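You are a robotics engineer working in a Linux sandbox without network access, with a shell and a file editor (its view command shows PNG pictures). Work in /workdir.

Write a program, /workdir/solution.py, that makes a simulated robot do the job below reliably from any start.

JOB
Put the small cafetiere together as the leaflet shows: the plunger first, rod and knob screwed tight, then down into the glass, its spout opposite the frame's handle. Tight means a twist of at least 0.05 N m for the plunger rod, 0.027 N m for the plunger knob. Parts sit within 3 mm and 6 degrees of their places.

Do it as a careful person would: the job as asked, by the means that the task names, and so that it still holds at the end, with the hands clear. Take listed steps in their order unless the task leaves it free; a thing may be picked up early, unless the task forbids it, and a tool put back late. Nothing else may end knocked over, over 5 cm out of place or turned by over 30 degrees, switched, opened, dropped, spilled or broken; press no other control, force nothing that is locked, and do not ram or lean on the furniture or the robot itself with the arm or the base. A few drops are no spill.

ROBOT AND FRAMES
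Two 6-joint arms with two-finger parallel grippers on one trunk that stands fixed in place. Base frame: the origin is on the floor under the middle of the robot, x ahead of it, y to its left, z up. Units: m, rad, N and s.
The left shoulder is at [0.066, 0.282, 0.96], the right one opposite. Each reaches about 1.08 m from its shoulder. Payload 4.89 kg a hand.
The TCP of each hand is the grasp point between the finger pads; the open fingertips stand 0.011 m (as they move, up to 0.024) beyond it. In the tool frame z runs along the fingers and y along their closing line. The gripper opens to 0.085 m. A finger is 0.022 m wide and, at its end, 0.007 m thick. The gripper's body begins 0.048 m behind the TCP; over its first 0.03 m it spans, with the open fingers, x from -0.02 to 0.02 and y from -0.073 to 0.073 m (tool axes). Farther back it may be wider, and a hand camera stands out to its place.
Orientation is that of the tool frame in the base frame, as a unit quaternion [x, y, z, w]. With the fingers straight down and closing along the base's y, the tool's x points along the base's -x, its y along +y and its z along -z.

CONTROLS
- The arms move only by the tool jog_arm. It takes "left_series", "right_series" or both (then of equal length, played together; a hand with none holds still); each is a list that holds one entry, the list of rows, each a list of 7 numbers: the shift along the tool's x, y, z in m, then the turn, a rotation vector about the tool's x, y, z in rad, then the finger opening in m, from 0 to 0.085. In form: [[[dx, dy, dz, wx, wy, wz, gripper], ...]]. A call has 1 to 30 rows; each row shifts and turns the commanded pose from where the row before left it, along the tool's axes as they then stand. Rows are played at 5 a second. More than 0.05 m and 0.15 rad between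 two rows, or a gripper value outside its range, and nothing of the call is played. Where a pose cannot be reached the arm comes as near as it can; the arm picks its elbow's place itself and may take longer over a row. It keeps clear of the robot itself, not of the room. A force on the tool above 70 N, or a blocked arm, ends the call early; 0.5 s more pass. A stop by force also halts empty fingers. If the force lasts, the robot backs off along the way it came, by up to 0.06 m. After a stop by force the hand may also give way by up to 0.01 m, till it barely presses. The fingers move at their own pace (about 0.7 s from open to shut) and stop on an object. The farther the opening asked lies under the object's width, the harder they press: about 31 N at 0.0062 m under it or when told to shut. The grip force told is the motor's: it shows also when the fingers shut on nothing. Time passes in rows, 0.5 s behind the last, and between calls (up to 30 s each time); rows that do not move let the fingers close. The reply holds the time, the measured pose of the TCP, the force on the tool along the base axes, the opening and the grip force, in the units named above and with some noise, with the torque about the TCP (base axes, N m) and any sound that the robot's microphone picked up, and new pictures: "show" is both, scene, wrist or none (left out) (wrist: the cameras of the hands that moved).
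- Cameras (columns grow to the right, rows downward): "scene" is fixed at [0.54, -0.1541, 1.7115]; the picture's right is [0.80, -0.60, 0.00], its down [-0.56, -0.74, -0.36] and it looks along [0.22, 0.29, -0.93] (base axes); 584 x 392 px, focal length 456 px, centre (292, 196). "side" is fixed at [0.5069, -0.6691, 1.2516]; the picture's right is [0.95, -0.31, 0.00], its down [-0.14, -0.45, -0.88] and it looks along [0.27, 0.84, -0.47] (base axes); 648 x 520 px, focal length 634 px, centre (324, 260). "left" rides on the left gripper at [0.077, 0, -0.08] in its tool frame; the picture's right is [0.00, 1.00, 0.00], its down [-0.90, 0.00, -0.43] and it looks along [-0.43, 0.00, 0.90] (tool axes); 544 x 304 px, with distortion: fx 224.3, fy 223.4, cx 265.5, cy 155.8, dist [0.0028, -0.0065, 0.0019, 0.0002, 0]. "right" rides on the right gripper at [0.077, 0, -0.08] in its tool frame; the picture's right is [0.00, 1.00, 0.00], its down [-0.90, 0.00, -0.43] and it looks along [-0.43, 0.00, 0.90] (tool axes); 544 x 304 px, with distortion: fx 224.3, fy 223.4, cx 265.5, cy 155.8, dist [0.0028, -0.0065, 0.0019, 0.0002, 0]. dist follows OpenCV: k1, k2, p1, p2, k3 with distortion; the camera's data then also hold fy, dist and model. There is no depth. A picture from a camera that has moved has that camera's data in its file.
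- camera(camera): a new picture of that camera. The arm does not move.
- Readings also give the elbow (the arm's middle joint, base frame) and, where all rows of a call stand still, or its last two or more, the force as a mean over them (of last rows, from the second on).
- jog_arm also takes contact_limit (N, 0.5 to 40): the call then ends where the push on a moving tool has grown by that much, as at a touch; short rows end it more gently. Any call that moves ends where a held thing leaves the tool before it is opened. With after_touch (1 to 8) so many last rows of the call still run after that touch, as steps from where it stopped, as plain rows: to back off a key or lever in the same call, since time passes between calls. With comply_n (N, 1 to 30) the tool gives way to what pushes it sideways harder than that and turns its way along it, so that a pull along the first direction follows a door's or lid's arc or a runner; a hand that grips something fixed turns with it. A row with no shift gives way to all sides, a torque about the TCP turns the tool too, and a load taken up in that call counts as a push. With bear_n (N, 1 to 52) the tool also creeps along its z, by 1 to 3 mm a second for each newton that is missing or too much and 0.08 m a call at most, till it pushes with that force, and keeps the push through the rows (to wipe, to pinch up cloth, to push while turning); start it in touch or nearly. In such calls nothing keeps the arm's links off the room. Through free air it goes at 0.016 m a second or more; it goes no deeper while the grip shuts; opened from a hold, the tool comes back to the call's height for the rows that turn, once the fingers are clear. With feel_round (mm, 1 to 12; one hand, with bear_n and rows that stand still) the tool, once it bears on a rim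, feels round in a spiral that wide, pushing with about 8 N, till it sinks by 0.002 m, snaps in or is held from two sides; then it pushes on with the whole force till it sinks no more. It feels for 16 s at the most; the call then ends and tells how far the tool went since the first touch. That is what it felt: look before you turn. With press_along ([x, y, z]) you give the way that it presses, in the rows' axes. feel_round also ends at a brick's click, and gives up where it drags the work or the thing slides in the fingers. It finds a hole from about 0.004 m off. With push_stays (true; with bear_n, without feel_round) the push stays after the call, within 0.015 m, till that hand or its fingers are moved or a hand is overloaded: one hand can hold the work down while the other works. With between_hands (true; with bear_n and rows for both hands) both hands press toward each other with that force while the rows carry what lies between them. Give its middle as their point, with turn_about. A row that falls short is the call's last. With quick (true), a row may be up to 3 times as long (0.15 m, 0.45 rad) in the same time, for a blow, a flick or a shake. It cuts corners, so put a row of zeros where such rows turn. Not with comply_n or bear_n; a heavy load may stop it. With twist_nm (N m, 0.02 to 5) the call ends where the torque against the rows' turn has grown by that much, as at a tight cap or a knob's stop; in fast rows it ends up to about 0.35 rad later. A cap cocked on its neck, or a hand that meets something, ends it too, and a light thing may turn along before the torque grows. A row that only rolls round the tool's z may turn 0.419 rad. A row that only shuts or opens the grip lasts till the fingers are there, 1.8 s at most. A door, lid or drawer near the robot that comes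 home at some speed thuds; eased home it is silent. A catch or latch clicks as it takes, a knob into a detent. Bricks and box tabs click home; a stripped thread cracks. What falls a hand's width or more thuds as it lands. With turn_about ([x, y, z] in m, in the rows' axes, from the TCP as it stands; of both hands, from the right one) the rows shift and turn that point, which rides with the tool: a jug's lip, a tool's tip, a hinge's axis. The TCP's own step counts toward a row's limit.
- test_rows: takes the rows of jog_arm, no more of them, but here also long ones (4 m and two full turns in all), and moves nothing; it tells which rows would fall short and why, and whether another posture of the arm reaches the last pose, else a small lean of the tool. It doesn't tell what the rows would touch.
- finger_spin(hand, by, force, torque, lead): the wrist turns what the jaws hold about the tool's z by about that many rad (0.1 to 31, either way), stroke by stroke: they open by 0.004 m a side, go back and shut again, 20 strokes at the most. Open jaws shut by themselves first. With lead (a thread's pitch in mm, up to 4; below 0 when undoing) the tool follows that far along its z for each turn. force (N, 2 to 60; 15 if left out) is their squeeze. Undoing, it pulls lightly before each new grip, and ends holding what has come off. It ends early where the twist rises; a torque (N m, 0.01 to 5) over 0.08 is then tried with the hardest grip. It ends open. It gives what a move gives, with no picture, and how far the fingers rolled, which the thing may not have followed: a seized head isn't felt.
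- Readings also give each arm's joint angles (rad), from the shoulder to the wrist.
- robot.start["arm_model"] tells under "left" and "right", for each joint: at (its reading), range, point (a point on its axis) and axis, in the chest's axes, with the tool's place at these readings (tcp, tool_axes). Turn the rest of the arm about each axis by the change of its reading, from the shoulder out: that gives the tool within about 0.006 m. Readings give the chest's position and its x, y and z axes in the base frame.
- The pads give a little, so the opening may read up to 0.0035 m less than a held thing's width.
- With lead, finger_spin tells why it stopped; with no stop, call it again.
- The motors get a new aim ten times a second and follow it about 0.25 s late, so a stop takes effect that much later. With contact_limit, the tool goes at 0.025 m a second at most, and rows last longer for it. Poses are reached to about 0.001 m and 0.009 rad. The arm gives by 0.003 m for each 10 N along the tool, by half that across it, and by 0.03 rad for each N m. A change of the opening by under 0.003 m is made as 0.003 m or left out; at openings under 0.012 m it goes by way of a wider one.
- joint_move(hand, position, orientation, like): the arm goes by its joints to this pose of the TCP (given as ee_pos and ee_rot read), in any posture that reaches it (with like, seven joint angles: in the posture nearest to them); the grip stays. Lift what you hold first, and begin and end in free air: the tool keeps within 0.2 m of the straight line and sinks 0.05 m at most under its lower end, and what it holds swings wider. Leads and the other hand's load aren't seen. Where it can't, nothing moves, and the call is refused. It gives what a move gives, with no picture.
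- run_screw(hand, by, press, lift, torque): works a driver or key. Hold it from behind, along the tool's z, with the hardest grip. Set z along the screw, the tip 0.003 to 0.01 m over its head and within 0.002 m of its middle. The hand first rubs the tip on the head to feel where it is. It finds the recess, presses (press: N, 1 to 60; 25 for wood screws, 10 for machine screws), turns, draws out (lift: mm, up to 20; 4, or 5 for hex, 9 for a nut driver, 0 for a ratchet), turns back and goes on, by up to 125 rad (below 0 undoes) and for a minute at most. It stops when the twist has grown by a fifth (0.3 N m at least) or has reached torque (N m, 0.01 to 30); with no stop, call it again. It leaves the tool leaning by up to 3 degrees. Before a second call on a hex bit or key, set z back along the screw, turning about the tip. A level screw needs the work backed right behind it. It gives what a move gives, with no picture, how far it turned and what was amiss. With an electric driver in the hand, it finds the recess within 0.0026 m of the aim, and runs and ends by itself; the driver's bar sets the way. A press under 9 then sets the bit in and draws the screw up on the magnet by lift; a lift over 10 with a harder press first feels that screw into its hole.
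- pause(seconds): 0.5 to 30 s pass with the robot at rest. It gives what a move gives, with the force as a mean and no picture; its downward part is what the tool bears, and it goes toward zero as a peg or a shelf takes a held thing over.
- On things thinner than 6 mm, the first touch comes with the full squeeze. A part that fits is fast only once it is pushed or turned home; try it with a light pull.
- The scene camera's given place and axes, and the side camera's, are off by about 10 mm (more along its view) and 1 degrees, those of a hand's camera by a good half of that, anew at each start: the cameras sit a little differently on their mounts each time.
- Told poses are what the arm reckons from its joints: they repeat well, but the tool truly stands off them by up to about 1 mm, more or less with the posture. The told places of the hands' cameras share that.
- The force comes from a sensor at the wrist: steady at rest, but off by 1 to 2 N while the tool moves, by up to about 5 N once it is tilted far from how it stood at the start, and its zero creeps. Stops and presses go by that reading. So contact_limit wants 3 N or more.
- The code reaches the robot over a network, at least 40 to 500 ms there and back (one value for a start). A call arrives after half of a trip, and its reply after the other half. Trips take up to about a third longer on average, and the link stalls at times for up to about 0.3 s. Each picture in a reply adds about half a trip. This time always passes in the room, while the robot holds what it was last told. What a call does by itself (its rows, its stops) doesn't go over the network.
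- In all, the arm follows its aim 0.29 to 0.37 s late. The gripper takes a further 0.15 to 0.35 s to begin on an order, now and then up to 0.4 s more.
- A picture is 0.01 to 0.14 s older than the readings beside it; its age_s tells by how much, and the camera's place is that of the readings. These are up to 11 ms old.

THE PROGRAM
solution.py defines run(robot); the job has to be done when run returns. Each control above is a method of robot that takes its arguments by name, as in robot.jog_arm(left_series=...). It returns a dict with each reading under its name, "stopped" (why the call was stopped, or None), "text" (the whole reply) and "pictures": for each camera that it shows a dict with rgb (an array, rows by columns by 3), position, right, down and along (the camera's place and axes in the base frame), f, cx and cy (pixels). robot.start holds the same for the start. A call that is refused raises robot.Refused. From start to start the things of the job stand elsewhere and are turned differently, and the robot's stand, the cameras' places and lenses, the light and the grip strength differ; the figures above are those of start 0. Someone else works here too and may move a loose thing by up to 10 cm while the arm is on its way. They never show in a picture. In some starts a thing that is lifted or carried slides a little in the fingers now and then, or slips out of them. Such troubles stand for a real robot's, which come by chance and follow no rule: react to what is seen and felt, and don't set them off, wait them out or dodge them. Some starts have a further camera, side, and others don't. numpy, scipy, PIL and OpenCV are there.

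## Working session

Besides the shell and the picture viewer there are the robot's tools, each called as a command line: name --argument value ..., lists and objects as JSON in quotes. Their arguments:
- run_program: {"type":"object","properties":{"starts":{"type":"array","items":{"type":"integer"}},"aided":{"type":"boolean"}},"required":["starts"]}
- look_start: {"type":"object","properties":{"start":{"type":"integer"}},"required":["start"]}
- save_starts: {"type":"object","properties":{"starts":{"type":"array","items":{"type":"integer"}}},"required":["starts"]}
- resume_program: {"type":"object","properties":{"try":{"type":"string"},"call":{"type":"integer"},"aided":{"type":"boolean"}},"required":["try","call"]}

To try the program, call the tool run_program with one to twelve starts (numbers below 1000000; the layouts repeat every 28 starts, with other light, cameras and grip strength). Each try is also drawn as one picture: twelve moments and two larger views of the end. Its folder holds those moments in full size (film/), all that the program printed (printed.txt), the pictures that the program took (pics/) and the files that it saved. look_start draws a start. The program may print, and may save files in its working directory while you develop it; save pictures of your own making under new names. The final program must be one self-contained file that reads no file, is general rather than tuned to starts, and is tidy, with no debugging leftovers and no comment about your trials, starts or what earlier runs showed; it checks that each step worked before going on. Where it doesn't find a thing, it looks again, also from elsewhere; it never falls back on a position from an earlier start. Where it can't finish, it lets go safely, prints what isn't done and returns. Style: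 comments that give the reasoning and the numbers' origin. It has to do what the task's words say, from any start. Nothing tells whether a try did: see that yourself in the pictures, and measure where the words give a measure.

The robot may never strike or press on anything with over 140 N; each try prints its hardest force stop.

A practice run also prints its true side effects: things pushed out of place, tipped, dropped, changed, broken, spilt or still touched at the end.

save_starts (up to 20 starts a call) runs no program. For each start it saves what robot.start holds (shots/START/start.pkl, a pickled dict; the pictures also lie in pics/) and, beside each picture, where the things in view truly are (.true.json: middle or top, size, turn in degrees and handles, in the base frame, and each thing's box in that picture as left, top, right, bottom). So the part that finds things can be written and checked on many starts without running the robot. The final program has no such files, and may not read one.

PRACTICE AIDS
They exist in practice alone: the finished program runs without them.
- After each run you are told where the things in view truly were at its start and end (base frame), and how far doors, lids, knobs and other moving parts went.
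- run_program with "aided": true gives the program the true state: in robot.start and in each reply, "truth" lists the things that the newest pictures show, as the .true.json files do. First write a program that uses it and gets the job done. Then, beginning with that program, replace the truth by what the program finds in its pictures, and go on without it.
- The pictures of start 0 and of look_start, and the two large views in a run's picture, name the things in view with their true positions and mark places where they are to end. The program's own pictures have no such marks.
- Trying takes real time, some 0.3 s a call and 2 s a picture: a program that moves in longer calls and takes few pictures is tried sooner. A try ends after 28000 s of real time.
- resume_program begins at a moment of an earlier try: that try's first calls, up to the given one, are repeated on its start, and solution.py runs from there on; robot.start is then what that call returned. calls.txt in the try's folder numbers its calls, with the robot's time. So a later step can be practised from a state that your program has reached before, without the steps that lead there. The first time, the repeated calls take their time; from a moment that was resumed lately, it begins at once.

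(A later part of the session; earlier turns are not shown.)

```bash
cd /workdir; cat src/a_geometry.py src/b_vision.py
```

```text
"""Put the small cafetiere together as its leaflet shows.

The leaflet's order: cross plate, fine filter, coarse filter, spiral plate, rod
(screwed tight), lid strainer, domed lid, knob (screwed tight); the plunger down
into the glass; the glass into the frame, its spout opposite the handle.

Only the two hand cameras are used. Every part is a solid of revolution, so one
routine finds them all: it draws the part's outline into the pictures and slides
it onto the edges there. Lengths are in m, angles in rad, forces in N.
"""
import functools
import itertools

import cv2
import numpy as np
from scipy import ndimage
from scipy.spatial.transform import Rotation

UP = np.array([0.0, 0.0, 1.0])
TABLE = 0.740                  # height of the bench top
BOARD = TABLE + 0.018          # the drying rack's board
PEGS = TABLE + 0.028           # underside of a disc on one of the rack's pegs


class Trouble(Exception):
    """A step did not work; the text says what was seen or felt."""


def turn(vector):
    return Rotation.from_rotvec(vector).as_matrix()


def rotvec(matrix):
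    return Rotation.from_matrix(matrix).as_rotvec()


def wrap(angle):
    return (angle + np.pi) % (2 * np.pi) - np.pi


def unit(vector):
    return vector / np.linalg.norm(vector, axis=-1, keepdims=True)


def tipped(axis):
    """The shortest rotation that takes the vertical to this axis."""
    side = np.cross(UP, axis)
    return turn(side / max(np.linalg.norm(side), 1e-9) * np.arccos(np.clip(axis[2], -1, 1)))


def level(point, z):
    return np.array([point[0], point[1], z])


def apart(a, b):
    """Distance between two points as seen from above."""
    return float(np.hypot(a[0] - b[0], a[1] - b[1]))


# ---------------------------------------------------------------- the parts

class Shape:
    """A solid of revolution, given in mm as measured in close-up pictures.

    profile: (radius, height) from the foot to the top. rings: further circles
    that show from above. hollow: one sees through it, so nothing is hidden.
    """

    def __init__(self, profile, rings=(), hollow=False):
        self.profile = np.array([(0, profile[0][1]), *profile, (0, profile[-1][1])]) / 1000
        self.rings = np.array(rings).reshape(-1, 2) / 1000
        self.hollow = hollow
        self.radius, self.height = self.profile.max(axis=0)

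    def outline(self, eye, step):
        """Points and tangents of the edges that show from eye (all in the part's frame)."""
        far, bearing = np.hypot(eye[0], eye[1]), np.arctan2(eye[1], eye[0])
        points, tangents = [], []

        def circle(r, z):
            a = np.linspace(0, 2 * np.pi, max(12, int(2 * np.pi * r / step)), endpoint=False)
            c, s = np.cos(a + bearing), np.sin(a + bearing)
            return np.cos(a), np.c_[r * c, r * s, z + 0 * a], np.c_[-s, c, 0 * a]

        for before, (r, z), after in zip(self.profile, self.profile[1:], self.profile[2:]):
            low, high = unit((r, z) - before), unit(after - (r, z))
            cos, p, t = circle(r, z)
            faces = [d[1] * (far * cos - r) - d[0] * (eye[2] - z) > 0 for d in (low, high)]
            sharp, ridge = low @ high < 0.7, low[0] * high[1] - low[1] * high[0] > 0
            # A circle shows where it is the silhouette, or a sharp corner between two faces in view.
            keep = (ridge & (faces[0] ^ faces[1])) | (sharp & (faces[0] & faces[1] | self.hollow))
            points.append(p[keep]), tangents.append(t[keep])
        for r, z in self.rings:
            _, p, t = circle(r, z)
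            points.append(p), tangents.append(t)
        # Where the line of sight grazes a cylinder or cone, its side shows as a straight edge.
        for (r0, z0), (r1, z1) in zip(self.profile, self.profile[1:]):
            count = int(np.hypot(r1 - r0, z1 - z0) / step)
            cos = (r0 + (r1 - r0) * (eye[2] - z0) / (z1 - z0)) / max(far, 1e-6) if z1 > z0 else 2
            if count and abs(cos) < 1:
                for a in bearing + np.arccos(cos) * np.array([1, -1]):
                    ends = np.array([[r * np.cos(a), r * np.sin(a), z] for r, z in ((r0, z0), (r1, z1))])
                    along = ends[1] - ends[0]
                    points.append(ends[0] + (np.arange(count)[:, None] + 0.5) / count * along)
                    tangents.append(np.tile(unit(along), (count, 1)))
        points, tangents = np.vstack(points), np.vstack(tangents)
        if self.hollow:
            return points, tangents
        rays = points[:, None] + unit(eye - points)[:, None] * np.geomspace(0.001, 0.06, 14)[:, None]
        wall = np.interp(rays[..., 2], self.profile[:, 1], self.profile[:, 0], left=0, right=0)
        seen = (np.hypot(rays[..., 0], rays[..., 1]) > wall - 0.0004).all(axis=1)
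        return points[seen], tangents[seen]

    def carrying(self, part, z):
        """The shape of this one with a part slid onto it, the part's foot at height z."""
        own = self.profile[1:-1]
        cuts = [(np.interp(h, own[:, 1], own[:, 0]), h) for h in (z - 1e-5, z + part.height + 1e-5)]
        above = [cuts[1], *own[own[:, 1] > cuts[1][1]]] if cuts[1][1] < self.height else []
        profile = [*own[own[:, 1] < cuts[0][1]], cuts[0], *(part.profile[1:-1] + (0, z)), *above]
        return Shape(np.array(profile) * 1000, (part.rings + (0, z)) * 1000)

    def skin(self):
        """Points on the surface, for clearance checks and for masking it in a picture."""
        length = np.r_[0, np.cumsum(np.linalg.norm(np.diff(self.profile, axis=0), axis=1))]
        at = np.union1d(length, np.arange(0, length[-1], 0.01))
        r, z = (np.interp(at, length, column)[:, None] for column in self.profile.T)
        a = np.linspace(0, 2 * np.pi, 20, endpoint=False)
        return np.stack([r * np.cos(a), r * np.sin(a), z + 0 * a], -1).reshape(-1, 3)


CROSS, FINE, COARSE, SPIRAL = "cross plate", "fine filter", "coarse filter", "spiral plate"
ROD, STRAINER, DOME, KNOB = "plunger rod", "lid strainer", "domed lid", "plunger knob"
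GLASS, FRAME = "cafetiere glass", "cafetiere frame"
LEANERS = (CROSS, STRAINER, DOME)       # flat and loose, so they may lie against the rack's edge
SHAPES = {
    CROSS: Shape([(29.5, 0), (29.5, 6), (2.5, 6), (2.5, 27)], rings=[(26, 6)]),
    FINE: Shape([(29.5, 0), (29.5, 3)]),
    COARSE: Shape([(29.5, 0), (29.5, 3)]),
    SPIRAL: Shape([(29.5, 0), (29.5, 6)], rings=[(26, 6)]),
    ROD: Shape([(6.5, 0), (6.5, 17), (3, 17), (3, 137), (2.2, 137), (2.2, 149)]),
    STRAINER: Shape([(28.5, 0), (28.5, 11), (34.5, 11), (34.5, 13.7), (9.7, 15), (9.7, 25)], rings=[(3, 25)]),
    DOME: Shape([(35.5, 0), (35.5, 2.5), (24, 9), (11.5, 13.2), (11.5, 23)], rings=[(3, 23)]),
    KNOB: Shape([(8, 0), (12.5, 6), (12.5, 15), (9, 21), (4, 23)]),
    GLASS: Shape([(34, 0), (34, 130)], hollow=True),
    FRAME: Shape([(38, 76), (38, 90)], rings=[(35.5, 90)], hollow=True),
}


# Height of each part's foot in the finished plunger, which stands on its cross plate.
SEATS = {FINE: 0.006, COARSE: 0.009, SPIRAL: 0.012, ROD: 0.018, STRAINER: 0.0335, DOME: 0.0485, KNOB: 0.1575}
# The glass with the plunger in it: the lid lies on its rim, the knob stands just over the lid.
FILLED = SHAPES[GLASS].carrying(SHAPES[DOME], 0.1325).carrying(SHAPES[KNOB], 0.1625)
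GLASS_FLOOR = 0.004            # what the plunger stands on in the glass
FRAME_FLOOR = 0.008            # what the glass stands on in the frame


class Thing:
    """A part and where it is: the middle of its underside, its axis, and for
    the glass and the frame the bearing of spout or handle."""

    def __init__(self, name, foot, axis=UP, bearing=None, shape=None):
        self.name, self.shape = name, shape or SHAPES[name]
        self.foot, self.axis, self.bearing = np.array(foot, float), np.array(axis, float), bearing
        self.support = 0.0     # share of its outline that was found in the pictures

    def moved(self, foot, axis=None):
        return Thing(self.name, foot, self.axis if axis is None else axis, self.bearing, self.shape)

    def twisted(self, twist):
        return self.moved(self.foot + twist[:3], turn(twist[3:]) @ self.axis)

    @property
    def top(self):
        return self.foot[2] + self.shape.height

    def columns(self):
        """Upright cylinders (x, y, radius, top) that enclose it."""
        profile = self.shape.profile
        steps = [(r, z) for r, z in profile[1:-1] if not ((profile[:, 0] >= r) & (profile[:, 1] > z)).any()]
        lean = np.hypot(*self.axis[:2])
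        columns = [(*(self.foot + z * self.axis)[:2], r, self.foot[2] + z + r * lean) for r, z in steps]
        if self.name == FRAME:         # its feet reach out 0.048, its handle 0.084
            way = np.array([np.cos(self.bearing), np.sin(self.bearing)])
            columns += [(*self.foot[:2], 0.048, TABLE + 0.015)]
            columns += [(*(self.foot[:2] + r * way), 0.010, self.top) for r in (0.046, 0.06, 0.075)]
        return columns

    def world(self, points):
        return self.foot + np.asarray(points) @ tipped(self.axis).T


# ---------------------------------------------------------------- the gripper

def fingertip(opening):
    """How far the fingertips stand beyond the TCP: 0.011 when open, up to 0.024 as the
    fingers swing shut on their links, which are 0.0575 long."""
    return float(np.sqrt(0.0575 ** 2 - (opening / 2 - 0.00565) ** 2) - 0.0331)


def pad_edges(opening):
    """Points and tangents (tool frame) of the edges of both finger pads that the hand's camera sees."""
    near, far = 0.00905, -0.01045      # the pad's two sides; these sizes were measured in the hands' pictures
    y0, y1, z1 = opening / 2, opening / 2 + 0.00817, fingertip(opening)
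    z0 = z1 - 0.0351
    lines = [((near, y0, z1), (near, y1, z1), 5), ((near, y0, z1), (far, y0, z1), 8), ((far, y0, z1), (far, y0, z0), 14),
             ((near, y1, z1), (near, y1, z0), 8), ((near, y0 + 0.002, z0), (near, y1, z0), 4)]
    points = np.vstack([np.linspace(a, b, n + 4)[2:-2] for a, b, n in lines])
    tangents = np.vstack([np.tile(unit(np.subtract(b, a)), (n, 1)) for a, b, n in lines])
    return tuple(np.vstack([a, a * (1, -1, 1)]) for a in (points, tangents))


def gripper_blocks(opening):
    """The hand as tapering blocks, each by its 8 corners in the tool frame; the fingers come first.
    The sizes are the robot's data, completed from pictures of the hand."""
    gap, tip = opening / 2, fingertip(opening)
    knuckle = np.interp(opening, [0, 0.06, 0.085], [0.063, 0.072, 0.078])

    def block(*ends):
        return np.array([[[(x, y, z) for y in ys] for x in xs] for z, xs, ys in ends])

    pad, wide = (-0.011, 0.011), (-0.02, 0.02)
    finger = [block((tip, pad, (gap, gap + 0.007)), (tip - 0.006, pad, (gap, gap + 0.007))),
              block((tip - 0.006, pad, (gap, gap + 0.014)), (tip - 0.038, pad, (gap, gap + 0.015))),
              block((tip - 0.038, (-0.018, 0.018), (gap, gap + 0.026)), (-0.055, wide, (0.012, knuckle)))]
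    boxes = [(-0.048, -0.055, wide, (-0.04, 0.04)), (-0.055, -0.095, wide, (-knuckle, knuckle)),
             (-0.095, -0.19, (-0.038, 0.038), (-0.038, 0.038)),
             (-0.085, -0.125, (0.04, 0.10), (-0.015, 0.015)),           # camera and its bracket
             (-0.085, -0.125, (-0.058, -0.032), (-0.018, 0.018))]       # box on the other side
    return (finger + [b * (1, -1, 1) for b in finger]
            + [block((z0, xs, ys), (z1, xs, ys)) for z0, z1, xs, ys in boxes])


# ---------------------------------------------------------------- pictures

class View:
    """One picture of an arm's camera. mount is that camera's error (shift and turn along
    its own axes); all its views share the array, so a calibration corrects them all."""

    def __init__(self, picture, arm):
        self.mount, self.tcp, self.tool, self.opening = arm.mount, arm.pose.tcp, arm.pose.tool, arm.opening
        self.told_eye, self.told_axes = arm.pose.world(arm.eye), self.tool @ arm.eye_axes
        self.focal = np.array([picture["f"], picture["fy"]])
        self.centre = np.array([picture["cx"], picture["cy"]])
        self.dist = picture["dist"]
        self.rgb = cv2.GaussianBlur(picture["rgb"].astype(np.float32), (0, 0), 0.6)
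        self.gx, self.gy = (cv2.Scharr(self.rgb, cv2.CV_32F, *d, scale=1 / 32) for d in ((1, 0), (0, 1)))
        self.slope = np.sqrt((self.gx ** 2 + self.gy ** 2).mean(axis=2))
        self.noise = max(float(np.median(self.slope)), 0.4)   # most of a picture is plain bench
        self.bench = None                                     # its colour; see tint
        self.aim()

    def aim(self):
        """Place the camera by the present calibration and mask the fingers."""
        self.eye = self.told_eye + self.told_axes @ self.mount[:3]
        self.axes = self.told_axes @ turn(self.mount[3:])
        self.free = np.zeros(self.slope.shape, np.float32)
        self.free[3:-3, 3:-3] = 1
        for block in gripper_blocks(self.opening)[:6]:
            self.hide(self.tcp + block.reshape(-1, 3) @ self.tool.T)

    def hide(self, points):
        hull = cv2.convexHull(np.round(self.project(points)).clip(-4000, 4000).astype(np.int32))
        cv2.fillConvexPoly(self.free, hull, 0)
        cv2.polylines(self.free, [hull], True, 0, 6)

    def project(self, points):
        p = (points - self.eye) @ self.axes
        depth = np.maximum(p[..., 2], 1e-3)
        x, y = (p[..., 0] / depth).clip(-3, 3), (p[..., 1] / depth).clip(-3, 3)
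        k1, k2, p1, p2, k3 = self.dist
        r2 = np.minimum(x * x + y * y, 2.5)              # the lens model holds only within the picture
        radial = 1 + r2 * (k1 + r2 * (k2 + r2 * k3))
        bent = np.stack([x * radial + 2 * p1 * x * y + p2 * (r2 + 2 * x * x),
                         y * radial + 2 * p2 * x * y + p1 * (r2 + 2 * y * y)], -1)
        return bent * self.focal + self.centre

    @staticmethod
    def sample(image, pixels):
        """Values of an image at pixels (any array of them), zero outside."""
        grid = (pixels[None] if pixels.ndim == 2 else pixels).astype(np.float32)
        values = cv2.remap(image, grid[..., 0], grid[..., 1], cv2.INTER_LINEAR)
        return values[0] if pixels.ndim == 2 else values

    def colours(self, points):
        """Colours at points in the room, NaN where the picture does not show them."""
        pixels = self.project(points)
        return np.where(self.sample(self.free, pixels)[..., None] > 0.99, self.sample(self.rgb, pixels), np.nan)

    def outline(self, thing):
        """The thing's edge points that this picture shows: room points, pixels and
        edge normals, and the share of the whole outline that they make up."""
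        axes = tipped(thing.axis)
        eye = (self.eye - thing.foot) @ axes
        pixel = np.linalg.norm(eye - UP * thing.shape.height / 2) / self.focal[0]
        points, tangents = thing.shape.outline(eye, max(2.5 * pixel, 0.002))
        points, pixels, normals = self.trace(thing.foot + points @ axes.T, tangents @ axes.T)
        shown = self.sample(self.free, pixels) > 0.99
        return points[shown], pixels[shown], normals[shown], shown.mean()

    def share(self, thing, shift):
        """The share of the thing's outline that would show if the hand stood elsewhere by this shift."""
        return self.outline(thing.moved(thing.foot - shift))[3]

    def trace(self, points, tangents):
        pixels = self.project(points)
        return points, pixels, unit(self.project(points + 2e-4 * tangents) - pixels + 1e-9)[:, ::-1] * (1, -1)

    def pads(self):
        points, tangents = pad_edges(self.opening)
        return self.trace(self.tcp + points @ self.tool.T, tangents @ self.tool.T)

    def edge_strength(self, pixels, normals):
        """0 to 1: is there an edge with this normal? A faint edge counts like a bright
        one, or the glass and the grey metal would lose against every highlight."""
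        gx, gy = self.sample(self.gx, pixels), self.sample(self.gy, pixels)
        nx, ny = normals[..., :1], normals[..., 1:]
        across = np.sqrt(((gx * nx + gy * ny) ** 2).mean(axis=-1))
        along = np.sqrt(((gy * nx - gx * ny) ** 2).mean(axis=-1))
        clear = np.maximum(across - 1.5 * along - self.noise, 0)
        return clear / (clear + 1.5 * self.noise), across

    def edges(self, outline, reach, strongest=False):
        """Match an outline to the nearest (or strongest) edges within reach pixels. Gives the room
        points, how their pixels move across the edge with them, the distances and their weights."""
        points, pixels, normals = outline[:3]
        if len(points) < 8:
            return np.zeros((0, 3)), np.zeros((0, 3)), np.zeros(0), np.zeros(0)
        steps = np.arange(-reach - 1, reach + 1.1, 0.5)
        strength, slope = self.edge_strength(pixels[:, None] + steps[:, None] * normals[:, None], normals[:, None])
        left, middle, right = slope[:, :-2], slope[:, 1:-1], slope[:, 2:]
        merit = ((middle > left) & (middle >= right)) * strength[:, 1:-1]
        best = np.arange(len(points)), (merit * (middle if strongest else np.exp(-(steps[1:-1] / reach) ** 2))).argmax(axis=1)
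        bend = np.minimum(left[best] - 2 * middle[best] + right[best], -1e-6)
        offsets = steps[1:-1][best[1]] + (0.25 * (left[best] - right[best]) / bend).clip(-0.5, 0.5)
        rates = np.stack([((self.project(points + d) - pixels) * normals).sum(axis=1) / 1e-4
                          for d in 1e-4 * np.eye(3)], axis=1)
        return points, rates, offsets, merit[best]


def twist_rates(points, rates, pivot):
    """How edge pixels move with a shift and with a turn about the pivot."""
    return np.hstack([rates, np.cross(points - pivot, rates)])


def trust(offsets, weights, reach):
    """Least-squares weights that let stray edges fade out; a good edge lies within about 0.4 pixel."""
    return weights / (1 + (offsets / (0.2 * reach + 0.1)) ** 2) ** 2 / 0.4 ** 2


def fit(thing, views, freedom=None, reaches=(4, 3, 2, 1.5, 1.5)):
    """Slide a thing's outline onto the edges of the views. Each row of freedom is a way in which it may be
    off, and about how far: a shift and a turn about its foot. Without it, it stays on what it rests on."""
    if freedom is None:
        freedom = np.diag([0.01, 0.01, 0.002, 0.08, 0.08, 0])[:5 if thing.axis[2] < 1 else 2]
    thing, off = thing.moved(thing.foot), np.zeros(len(freedom))
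    for reach in reaches:
        points, rates, offsets, weights = map(np.concatenate, zip(*(v.edges(v.outline(thing), reach) for v in views)))
        if len(points) < 8:
            return thing
        rates = twist_rates(points, rates, thing.foot) @ freedom.T
        weighted = rates.T * trust(offsets, weights, reach)
        step = np.linalg.solve(weighted @ rates + np.eye(len(off)), weighted @ offsets - off)
        off += step
        thing = thing.twisted(step @ freedom)
    thing.support = float(np.mean(weights * np.exp(-((offsets - rates @ step) / 0.9) ** 2)))
    return thing


def search(thing, views, spread):
    """The place within spread of the thing, at its height, where most of its outline lies on edges."""
    pixel = min(np.linalg.norm(v.eye - thing.foot) / v.focal[0] for v in views)
    line = np.arange(-spread, spread + 1e-6, max(1.3 * pixel, spread / 25))
    shifts = np.array([(x, y, 0) for x in line for y in line if np.hypot(x, y) <= spread] or [(0, 0, 0)])
    score, count = np.zeros(len(shifts)), 1
    for view in views:
        points, _, normals, _ = view.outline(thing)
        if len(points):
            points, normals = (a[::1 + len(points) // 120] for a in (points, normals))
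            score += view.edge_strength(view.project(points + shifts[:, None]), normals[None])[0].sum(axis=1)
            count += len(points)
    return thing.moved(thing.foot + shifts[np.argmax(score / count)])


def calibrate(views):
    """Correct one camera's mount by the finger pads, whose place in the hand is known. That makes it
    exact where it counts, at the fingers: a few tenths of a mm there, 1 to 2 mm across the bench."""
    mount, line = views[0].mount, np.arange(-0.015, 0.0151, 0.001)
    shifts = np.array(list(itertools.product(line, line, line[::2])))
    score = 0
    for view in views:
        points, _, normals = (a[::2] for a in view.pads())
        pixels = view.project(points - (shifts @ view.told_axes.T)[:, None])
        score = score + view.edge_strength(pixels, normals[None])[0].mean(axis=1)
    mount[:3] += shifts[np.argmax(score)]
    prior = np.diag(1 / np.r_[[0.005] * 3, [0.008] * 3] ** 2)      # the robot's data: about 6 mm, 0.6 degrees
    for reach in (5, 5, 4, 3, 3, 2.5, 2, 2, 2):
        normal, pull = prior.copy(), -prior @ mount
        for view in views:
            view.aim()
            points, rates, offsets, weights = view.edges(view.pads(), reach, strongest=True)
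            twist = twist_rates(points, rates, view.eye)
            rates = -np.hstack([twist[:, :3] @ view.told_axes, twist[:, 3:] @ view.told_axes])
            weighted = rates.T * trust(offsets, weights, 1.5 * reach)
            normal, pull = normal + weighted @ rates, pull + weighted @ offsets
        mount += np.linalg.solve(normal, pull)
    for view in views:
        view.aim()
```

```bash
cd /workdir; cat src/c_scene.py src/d_arm.py
```

```text
# ---------------------------------------------------------------- the bench

CELL = 0.0025
GRID = np.stack(np.meshgrid(np.arange(0.45, 1.2, CELL), np.arange(-0.6, 0.85, CELL), [0.0], indexing="ij"), -1)[:, :, 0]
AHEAD = (GRID[..., 0] > 0.62) & (GRID[..., 0] < 1.0) & (np.abs(GRID[..., 1] - 0.1) < 0.45)   # surely bench


def on_grid(image, points):
    """Values of a map of the bench under points in the room."""
    cells = np.round((points[..., :2] - GRID[0, 0, :2]) / CELL).astype(int).clip(0, np.array(image.shape) - 1)
    return image[cells[..., 0], cells[..., 1]]


def distance_to(mask):
    """For each cell the distance to the mask; inside it the depth, as a negative number."""
    return CELL * (ndimage.distance_transform_edt(~mask) - ndimage.distance_transform_edt(mask))


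def largest(mask):
    labels, count = ndimage.label(mask)
    return labels == 1 + np.argmax(np.bincount(labels.ravel(), minlength=count + 2)[1:])


def tint(view, points):
    """Brightness, warmth (red over blue) and green at these points, as logarithms relative to the
    bench in the same picture: that takes out each camera's exposure and colour cast."""
    basis = np.array([[1 / 3, 1, -0.5], [1 / 3, 0, 1], [1 / 3, -1, -0.5]])
    if view.bench is None:
        bench = view.colours((GRID + UP * TABLE)[AHEAD][::23])
        bench = bench if np.isfinite(bench).any() else view.rgb.reshape(-1, 3)
        view.bench = np.nanmedian(np.log(bench + 8) @ basis, axis=0)
    return np.log(view.colours(points) + 8) @ basis - view.bench


class Survey:
    """Several views of the bench, laid onto level planes: what lies at a plane's height
    falls on the same spot in all of them, and everything else is smeared out."""

    def __init__(self, views):
        self.views = views
        self.field = functools.lru_cache(maxsize=None)(self.edge_field)

    def edge_field(self, z):
        """Per cell a complex number: the edge's strength, and twice the angle of its normal."""
        total = seen = 0
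        for view in self.views:
            pixels = view.project(GRID + UP * z)
            gx, gy, slope, free = (view.sample(a, pixels) for a in (view.gx, view.gy, view.slope, view.free))
            rate = (np.gradient(pixels, axis=0) + 1j * np.gradient(pixels, axis=1)).astype(np.complex64)
            angle = ((gx * rate[..., :1] + gy * rate[..., 1:]) ** 2).sum(axis=-1)
            clear = np.maximum(slope - 1.5 * view.noise, 0)
            total = total + free * clear / (clear + 1.5 * view.noise) * angle / (np.abs(angle) + 1e-9)
            seen = seen + free
        return total / np.maximum(seen, 2)

    def rings(self, shape, foot):
        """Per cell: how well the shape's widest circles show there, its foot at this height."""
        x, y = CELL * np.mgrid[-18:19, -18:19]
        ring = np.exp(-((np.hypot(x, y) - shape.radius) / CELL) ** 2)
        kernel = ring / ring.sum() * np.exp(2j * np.arctan2(y, x))
        heights = foot + shape.profile[shape.profile[:, 0] == shape.radius, 1]
        field = np.mean([self.field(round(z / 0.005) * 0.005) for z in heights], axis=0)
        return sum(cv2.filter2D(part(field), -1, part(kernel)) for part in (np.real, np.imag))

    def front_edge(self):
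        """Where the bench begins: the x of the longest straight edge that runs across in front."""
        rows, columns = np.arange(10, 140)[:, None], np.arange(100, 400)       # x to 0.8, y from -0.35 to 0.4
        edges = self.field(TABLE).real
        score = [edges[rows + np.round(slant * (columns - 250)).astype(int), columns].mean(axis=1)
                 for slant in np.linspace(-0.06, 0.06, 25)]
        return GRID[rows[np.max(score, axis=0).argmax(), 0], 0, 0]


def surface(thing, views):
    """How the thing's top looks: brightness, warmth and green (see tint), and how strongly
    the colour changes four times round the axis, as the cross plate's spokes make it do."""
    shape, a = thing.shape, np.linspace(0, 2 * np.pi, 48, endpoint=False)
    r = shape.radius * np.linspace(0.4, 0.75, 4)[:, None]
    upper = shape.profile[len(shape.profile) - 1 - shape.profile[::-1, 0].argmax():][::-1]
    points = thing.world(np.stack([r * np.cos(a), r * np.sin(a), np.interp(r, *upper.T) + 0 * a], -1))
    looks = []
    for view in views:
        colours = tint(view, points)
        if np.isfinite(colours).all():
            waves = np.abs(np.fft.rfft(colours.mean(axis=0), axis=0)).sum(axis=1) ** 2
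            looks.append([*np.median(colours, axis=(0, 1)), waves[[4, 8]].sum() / waves[2:].sum()])
    return np.median(looks, axis=0) if looks else None


def mark(thing, views, lid=None):
    """The bearing of the frame's black handle, or of the glass's red scale, which runs down
    from its spout; and how much darker or redder than the rest of the circle it is.
    lid is the height of the lid's rim, if that is on: it hides what lies behind it."""
    if thing.name == FRAME:
        line, channel, most = [(50, 84), (58, 84), (66, 82), (73, 74), (75, 62), (75, 50), (75, 38)], 0, 1.0
    else:
        line, channel, most = [(34.3, z) for z in range(44, 110, 6)], 2, 0.15
    (r, z), a = np.array(line).T[..., None] / 1000, np.radians(np.arange(360))
    points = thing.world(np.stack([r * np.cos(a), r * np.sin(a), z + 0 * a], -1))
    total = count = 1e-9
    for view in views:
        signs = -tint(view, points)[..., channel]
        if lid:
            passing = points + (view.eye - points) * (lid - points[..., 2:]) / (view.eye[2] - points[..., 2:])
            signs[np.hypot(*(passing - thing.foot).T[:2]).T < SHAPES[DOME].radius + 0.003] = np.nan
        # A view counts by how far apart it shows neighbouring bearings, across the mark.
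        pixels = view.project(points)
        along, round_it = unit(np.gradient(pixels, axis=0) + 1e-9), np.roll(pixels, 1, axis=1) - pixels
        weights = np.abs(along[..., 0] * round_it[..., 1] - along[..., 1] * round_it[..., 0]) * np.isfinite(signs)
        if weights.any():
            total = total + (weights * np.nan_to_num(signs - np.nanmedian(signs)).clip(-most, most)).sum(axis=0)
            count = count + weights.sum(axis=0)
    round_it = total / (count + 0.2 * np.mean(count)) + np.zeros(360)
    round_it = ndimage.gaussian_filter1d(round_it - np.median(round_it), 2, mode="wrap")
    peak, near = round_it.argmax(), np.arange(-15, 16)
    weights = np.maximum(round_it[(peak + near) % 360] - 0.55 * round_it[peak], 1e-9)
    return np.radians(peak + near @ weights / weights.sum()), round_it[peak] / most


def likeness(thing, views):
    """0 to 1: does what lies there look like this part? Outlines alone cannot tell the
    discs apart, nor the two lids. Each limit lies midway between the looks it parts."""
    if thing.shape is not SHAPES[thing.name]:
        margin = 9.0                       # what has been put together is told by its outline
    elif thing.name in (GLASS, FRAME):
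        margin = (mark(thing, views)[1] - (0.4 if thing.name == FRAME else 0.12)) / 0.04
    elif (look := surface(thing, views)) is None:
        margin = -1.0
    else:
        bright, _, green, four = look
        dark, gold, cross = (-0.4 - bright) / 0.08, (green - 0.12) / 0.03, (four - 0.21) / 0.05
        margin = {CROSS: min(cross, -gold, -dark), FINE: gold, COARSE: dark, SPIRAL: -max(dark, gold, cross),
                  STRAINER: dark, DOME: -max(dark, gold, cross), KNOB: dark - 1}.get(thing.name, 9)
    return float(1 / (1 + np.exp(-np.clip(margin, -9, 9))))


class Bench:
    """What stands where: the job's parts, the rack, the side wall, and whatever else is not bare bench."""

    def __init__(self, survey):
        plain, wood, seen = (np.zeros(GRID.shape[:2]) for _ in range(3))
        for view in survey.views:
            bright, warm, _ = np.moveaxis(tint(view, GRID + UP * TABLE), -1, 0)
            slope = view.sample(cv2.blur(view.slope, (3, 3)), view.project(GRID + UP * TABLE))
            plain += (np.abs(warm) < 0.14) & (bright > -0.7) & (bright < 0.35) & (slope < 3 * view.noise + 1)
            bright, warm, _ = np.moveaxis(tint(view, GRID + UP * BOARD), -1, 0)
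            wood += (warm > 0.42) & (bright > -0.2)
            seen += np.isfinite(warm)
        self.front = survey.front_edge()
        on_bench = GRID[..., 0] > self.front
        # A shadow or a tall thing covers a spot in some views only, so two plain sightings prove it bare.
        self.bare = largest(ndimage.binary_opening((plain >= np.clip(seen / 2, 1, 2)) & on_bench, iterations=2))
        self.wall = np.percentile([GRID[0, row.nonzero()[0][-1], 1] for row in self.bare if row.any()], 75)
        board = largest(ndimage.binary_closing((wood > 0.5 * seen) & on_bench, iterations=2)
                        & ndimage.binary_dilation(AHEAD, iterations=30))
        corners = cv2.boxPoints(cv2.minAreaRect(cv2.findNonZero(board.astype(np.uint8))))
        self.rack = distance_to(cv2.fillConvexPoly(np.zeros(board.shape, np.uint8), corners.round().astype(np.int32), 1) > 0)
        self.things, self.pegs, self.strange = {}, [], None

    def rest(self, name, points):
        """The height of this part's foot where it rests level at these places."""
        on_rack = {FINE: PEGS, COARSE: PEGS, SPIRAL: PEGS, ROD: TABLE + 0.004}.get(name, BOARD)
        return np.where(on_grid(self.rack, points) < 0, on_rack, TABLE)

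    def place(self, thing, views, spread):
        """Fit a part that rests near this place. One that lies across the rack's edge may lean on it."""
        guesses = [thing]
        edge = on_grid(self.rack, thing.foot)
        if thing.name in LEANERS and thing.shape is SHAPES[thing.name] and -0.01 < edge < thing.shape.radius + 0.005:
            a = np.linspace(0, 2 * np.pi, 24, endpoint=False)
            round_it = np.c_[np.cos(a), np.sin(a), 0 * a]
            away = unit(on_grid(self.rack, thing.foot + 0.01 * round_it) @ round_it)
            guesses += [thing.moved(level(thing.foot, TABLE + thing.shape.radius * np.sin(lean)), unit(UP + away * np.tan(lean)))
                        for lean in (0.1, 0.25, 0.4)]
        fits = [fit(search(g, views, spread), views) for g in guesses]
        return max(fits, key=lambda t: t.support - 0.03 * (t.axis[2] < 1 - 1e-6))

    def find(self, name, shape, survey, others, near=None, lift=0.0):
        """The part, fitted at the likeliest of the places where its circles show; None if none will do.
        near is where it was last seen, lift how far over the bench it stands."""
        rest = self.rest(name, GRID) + lift
        score = sum((rest == z) * survey.rings(shape, z) for z in np.unique(rest))
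        if name in LEANERS:
            beside = (self.rack > 0) & (self.rack < shape.radius)
            score = np.maximum(score, 1.5 * beside * survey.rings(shape, (TABLE + BOARD) / 2))
        # Parts lie on the rack or amid bare bench, which rules out the leaflets' drawings of them.
        score *= (self.rack < 0) | ((distance_to(self.bare) < 0.05) & (GRID[..., 0] > self.front))
        score *= (self.rack < 0) | (name != ROD)
        if near is not None:
            score *= np.hypot(*(GRID - near).T[:2]).T < 0.15
        for other in others:
            score *= np.hypot(*(GRID - other.foot).T[:2]).T > max(other.shape.radius, shape.radius)
        peaks = np.argwhere((score == ndimage.maximum_filter(score, 13)) & (score > 0.02))
        best, most = None, 0.2
        for cell in sorted(map(tuple, peaks), key=lambda cell: -score[cell])[:8]:
            thing = self.place(Thing(name, level(GRID[cell], rest[cell]), shape=shape), survey.views, 0.006)
            merit = thing.support * likeness(thing, survey.views)
            if merit > most:
                best, most = thing, merit
        return best

    def columns(self, ignore=()):
        return [c for name, thing in self.things.items() if name not in ignore for c in thing.columns()] + self.pegs

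    def mark_strange(self):
        """All that covers the bench and is no part of the job is strange, and is kept clear of."""
        known = self.rack < 0.02
        for x, y, radius, top in self.columns():
            known |= np.hypot(GRID[..., 0] - x, GRID[..., 1] - y) < radius + 0.025 + 0.3 * (top - TABLE)
        strange = ~self.bare & ~known & (GRID[..., 0] > self.front + 0.03)
        self.strange = distance_to(ndimage.binary_opening(strange, iterations=3))

    def clearance(self, points, ignore=()):
        """How far the nearest obstacle is from each point. Heights are known better
        than places, so the room above a thing counts double, that above the rack threefold."""
        z = points[:, 2]
        strange = on_grid(self.strange, points)
        # A strange thing is taken to be 0.05 high at its edge and to rise twice as fast as it
        # widens, up to 0.28: that covers the mill's parts and the leaning leaflets.
        room = np.maximum(strange, (z - TABLE - np.minimum(0.05 - 2 * np.minimum(strange, 0), 0.28)) / 2)
        room = np.minimum(room, self.wall - points[:, 1])
        room = np.minimum(room, np.maximum(on_grid(self.rack, points), 3 * (z - BOARD)))
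        room = np.minimum(room, np.where(z < TABLE, z - TABLE, np.inf))
        for x, y, radius, top in self.columns(ignore):
            room = np.minimum(room, np.maximum(np.hypot(points[:, 0] - x, points[:, 1] - y) - radius, 2 * (z - top)))
        return room


# ---------------------------------------------------------------- the arms

DOWN = np.diag([-1.0, 1.0, -1.0])      # fingers straight down, the camera on the robot's side
ROLL = 2.9                             # the wrist rolls 3.05 either way; this much is used
STRETCH = 0.803                        # upper arm and forearm span 0.817; this keeps the elbow bent


class Pose:
    """Where a hand's TCP is and how its tool axes lie."""

    def __init__(self, tcp, tool):
        self.tcp, self.tool = np.array(tcp, float), tool

    def shifted(self, shift):
        return Pose(self.tcp + shift, self.tool)

    def swung(self, pivot, angle):
        """Turned about the vertical through the pivot; clockwise from above is negative."""
        swing = turn(UP * angle)
        return Pose(pivot + swing @ (self.tcp - pivot), swing @ self.tool)

    def world(self, points):
        return self.tcp + points @ self.tool.T


def tool_axes(heading, pitch=0.0, bank=0.0):
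    """Fingers down, then pitched forward, away from the camera's side, then turned to the heading."""
    return turn(UP * heading) @ turn([bank, -pitch, 0]) @ DOWN


@functools.lru_cache(maxsize=None)
def gripper_points(opening):
    """Points on the hand's surface, close enough together that the rod cannot slip between them."""
    points = []
    for block in gripper_blocks(opening):
        for axis in range(3):
            spacing = 0.008 if block[..., 2].min() > -0.02 else 0.013
            count = 2 + int(np.linalg.norm(np.diff(block[tuple(slice(None, None, n - 1) for n in block.shape[:3])],
                                                   axis=axis), axis=-1).max() / spacing)
            block = np.linspace(*np.moveaxis(block, axis, 0), count, axis=axis)
        outer = np.ones(block.shape[:3], bool)
        outer[1:-1, 1:-1, 1:-1] = False
        points.append(block[outer])
    return np.vstack(points)


class Hold:
    """How a part sits in a hand: its foot and its axis in the tool frame. Once it is gripped,
    also the opening on it, the opening that frees it, and the hand's pose at that moment."""

    def __init__(self, thing, foot, axis):
        self.thing, self.foot, self.axis = thing, foot, unit(axis)
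        self.width = self.wide = self.origin = None

    def pose(self, foot, heading, axis=UP):
        """The hand's pose that has the part at this place."""
        tool = tipped(axis) @ turn(UP * heading) @ tipped(DOWN @ self.axis).T @ DOWN
        return Pose(foot - tool @ self.foot, tool)

    def part(self, pose):
        return self.thing.moved(pose.world(self.foot), pose.tool @ self.axis)

    def skin(self):
        """The part's surface in the tool frame."""
        return self.foot + self.thing.shape.skin() @ (DOWN @ tipped(DOWN @ self.axis)).T


class Arm:
    """One arm: its reach, the pose it was last told, and its readings."""

    def __init__(self, robot, name):
        self.robot, self.name, self.side = robot, name, 1 if name == "left" else -1
        self.base = np.add(robot.start["chest position"], robot.start["arm_model"][name]["point"][0])
        self.read(robot.start)
        self.told, self.gap, self.hold = self.pose, min(self.opening, 0.085), None
        picture = robot.start["pictures"][name]
        self.eye = (picture["position"] - self.pose.tcp) @ self.pose.tool
        self.eye_axes = self.pose.tool.T @ np.array([picture[k] for k in ("right", "down", "along")]).T
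        self.mount = np.zeros(6)

    def read(self, reply):
        key = self.name + "_"
        self.pose = Pose(reply[key + "ee_pos"], Rotation.from_quat(reply[key + "ee_rot"]).as_matrix())
        self.force, self.opening = np.array(reply[key + "contact_force"]), reply[key + "opening"]

    def view(self, reply=None):
        """A picture of this hand's camera; a still row brings the readings that go with it."""
        reply = reply or self.robot.jog_arm(**{self.name + "_series": [self.rows([self.gap])]}, show="wrist")
        self.read(reply)
        self.picture = reply["pictures"][self.name]
        return self.preview()

    def preview(self):
        """The last picture as if taken now: it tells what a picture would hide."""
        view = View(self.picture, self)
        if self.hold:
            view.hide(self.pose.world(self.hold.skin()))
        return view

    def posture(self, pose):
        """Inverse kinematics with the link lengths of arm_model. Gives whether the pose is within
        reach, the arm's bearing, the wrist's roll and the middles of wrist and forearm."""
        wrist = pose.tcp - 0.242 * pose.tool[:, 2]
        span = max(apart(wrist, self.base), 0.2)
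        bearing = np.arctan2(*(wrist - self.base)[1::-1]) + self.side * np.arcsin(0.1333 / span)
        across = np.array([-np.sin(bearing), np.cos(bearing), 0])
        hinge = np.cross(pose.tool[:, 2], across)
        bend, hinge = np.linalg.norm(hinge), unit(hinge)      # bend 0: the wrist is singular
        roll = np.arctan2(np.cross(-hinge, pose.tool[:, 0]) @ pose.tool[:, 2], -hinge @ pose.tool[:, 0])
        inner = wrist - 0.1 * hinge
        end = inner + self.side * 0.1333 * across
        reached = 0.3 < np.linalg.norm(end - self.base) < STRETCH and abs(roll) < ROLL + 0.03 and bend > 0.55
        links = [wrist + 0.08 * pose.tool[:, 2], wrist, inner, (inner + end) / 2, end, end + 0.1 * unit(self.base - end)]
        return reached, bearing, roll, np.array(links)

    def reaches(self, *poses):
        return all(self.posture(pose)[0] for pose in poses)

    def upright(self, tcp, roll):
        """The pose with the fingers straight down and the wrist at this roll."""
        return Pose(tcp, tool_axes(self.posture(Pose(tcp, DOWN))[1] - roll))

    def height(self, pose):
        """The height of the held part's foot at this pose."""
        return self.hold.part(pose).foot[2]

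    def line(self, start, end, speed=0.045, pivot=np.zeros(3)):
        """The poses of the rows from start to end. Heading and lean change evenly, so a held part stays
        upright, and the heading goes the way round that the wrist's roll allows. The pivot, a point
        of the tool frame, moves straight."""
        ends = []
        for pose in (start, end):
            lean = tipped(-pose.tool[:, 2])
            heading = rotvec(lean.T @ pose.tool @ DOWN)[2]
            bank, pitch, _ = turn(-UP * heading) @ rotvec(lean) * (1, -1, 1)
            _, bearing, roll, _ = self.posture(pose)
            ends.append(np.array([*pose.world(pivot), bearing - roll + wrap(heading - bearing + roll), pitch, bank]))
        change = ends[1] - ends[0]
        angle = np.hypot(change[3] * (1 + 0.1 * np.abs(ends[0][4:]).sum()), np.abs(change[4:]).sum())
        count = 1 + int(max(np.linalg.norm(change[:3]) / speed, angle / 0.135))   # rows end at 0.05 m, 0.15 rad
        poses = [Pose(p[:3], tool_axes(*p[3:])) for p in np.linspace(*ends, count + 1)[1:]]
        return [pose.shifted(-pose.tool @ pivot) for pose in poses]

    @staticmethod
    def rolls(start, angle):
        """This pose of an upright hand, and the rows that roll it from there; such a row may turn 0.419."""
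        return [start.swung(start.tcp, a) for a in np.linspace(0, angle, 2 + int(abs(angle) / 0.41))]

    def rows(self, steps):
        """Rows for a list of poses and finger openings. Each row starts where the rounded
        rows before it really lead, so the rounding never adds up."""
        rows = []
        for step in steps:
            shift = spin = np.zeros(3)
            if isinstance(step, Pose):
                shift = np.round((step.tcp - self.told.tcp) @ self.told.tool, 4)
                spin = np.round(rotvec(self.told.tool.T @ step.tool), 3)
                if abs(spin[2]) > 0.15:                    # a long row may only roll
                    shift, spin = np.zeros(3), spin * UP
                self.told = Pose(self.told.world(shift), self.told.tool @ turn(spin))
            else:
                self.gap = step
            rows.append([float(v) for v in (*shift, *spin, self.gap)])
        return rows

    def play(self, steps, **options):
        """Go through the steps. Returns why the robot stopped early, or None."""
        for first in range(0, len(steps), 30):
            reply = self.robot.jog_arm(**{self.name + "_series": [self.rows(steps[first:first + 30])]}, **options)
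            self.read(reply)
            if reply["stopped"]:
                self.told = self.pose          # after a stop the robot holds the pose it got to
                return reply["stopped"]
        return None

    def go(self, *goals, **way):
        """Move through free air and come to rest; a goal is a pose or a finger opening.
        A still row at each goal keeps the lagging arm from cutting the corner."""
        steps, last = [], self.told
        for goal in goals:
            steps += self.line(last, goal, **way) + [goal] if isinstance(goal, Pose) else [goal]
            last = goal if isinstance(goal, Pose) else last
        stopped = self.play(steps)
        off = np.linalg.norm(self.pose.tcp - last.tcp)
        # Poses are reached to 0.001 m and 0.009 rad; with more, the robot's aim is not the one told.
        if off > 0.012 or np.linalg.norm(rotvec(self.told.tool.T @ self.pose.tool)) > 0.02:
            self.told = self.pose
        if stopped or off > 0.012:
            raise Trouble(f"the {self.name} hand did not get where it was sent ({stopped})")

    def settle(self, goal):
        """Go there, and take out the tracking error that the readings then show."""
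        self.go(goal, speed=0.02)
        if 0.0003 < np.linalg.norm(goal.tcp - self.pose.tcp) < 0.003:      # more than that is a touch
            self.go(self.told.shifted(goal.tcp - self.pose.tcp))

    def lower(self, depth, speed=0.0015, limit=3.5):
        """Go down by this much, or until something is touched; tells whether. The stop takes 0.3 s,
        and the arm gives 1 mm for about 2 N, so each mm of a row adds about 3 N to the limit."""
        goal = self.told.shifted(-UP * depth)
        touched = self.play(self.line(self.told, goal, speed), contact_limit=limit) is not None
        if touched:
            self.told = Pose(level(goal.tcp, self.pose.tcp[2]), goal.tool)
        return touched

    def press(self, force, zero):
        """Bear down with this force; zero is the sensor's reading in free air. Arm and pads
        give 1 mm for 2 to 4 N, so steps of 1 mm for each 3.5 N missing do not overshoot."""
        for _ in range(5):
            missing = force - (self.force[2] - zero)
            if missing < 0.8:
                break
            self.play([self.told.shifted(-UP * min(missing / 3500, 0.003)), self.gap, self.gap])

    def ease(self):
        """The pose that takes the push off again."""
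        return Pose(level(self.told.tcp, self.pose.tcp[2]), self.told.tool)

    def swing(self, pivot, angle, step, **options):
        """Turn clockwise about the vertical through the pivot; tells whether the twist stopped it."""
        count = int(np.ceil(angle / step))
        spin = np.round(-angle / count * UP @ self.told.tool, 3)
        reply = self.robot.jog_arm(**{self.name + "_series": [[[0.0, 0.0, 0.0, *map(float, spin), self.gap]] * count]},
                                   turn_about=[float(v) for v in (pivot - self.told.tcp) @ self.told.tool], **options)
        self.read(reply)
        swing = turn(self.told.tool @ spin * count)
        self.told = self.pose if reply["stopped"] else Pose(pivot + swing @ (self.told.tcp - pivot), swing @ self.told.tool)
        return bool(reply["stopped"])
```

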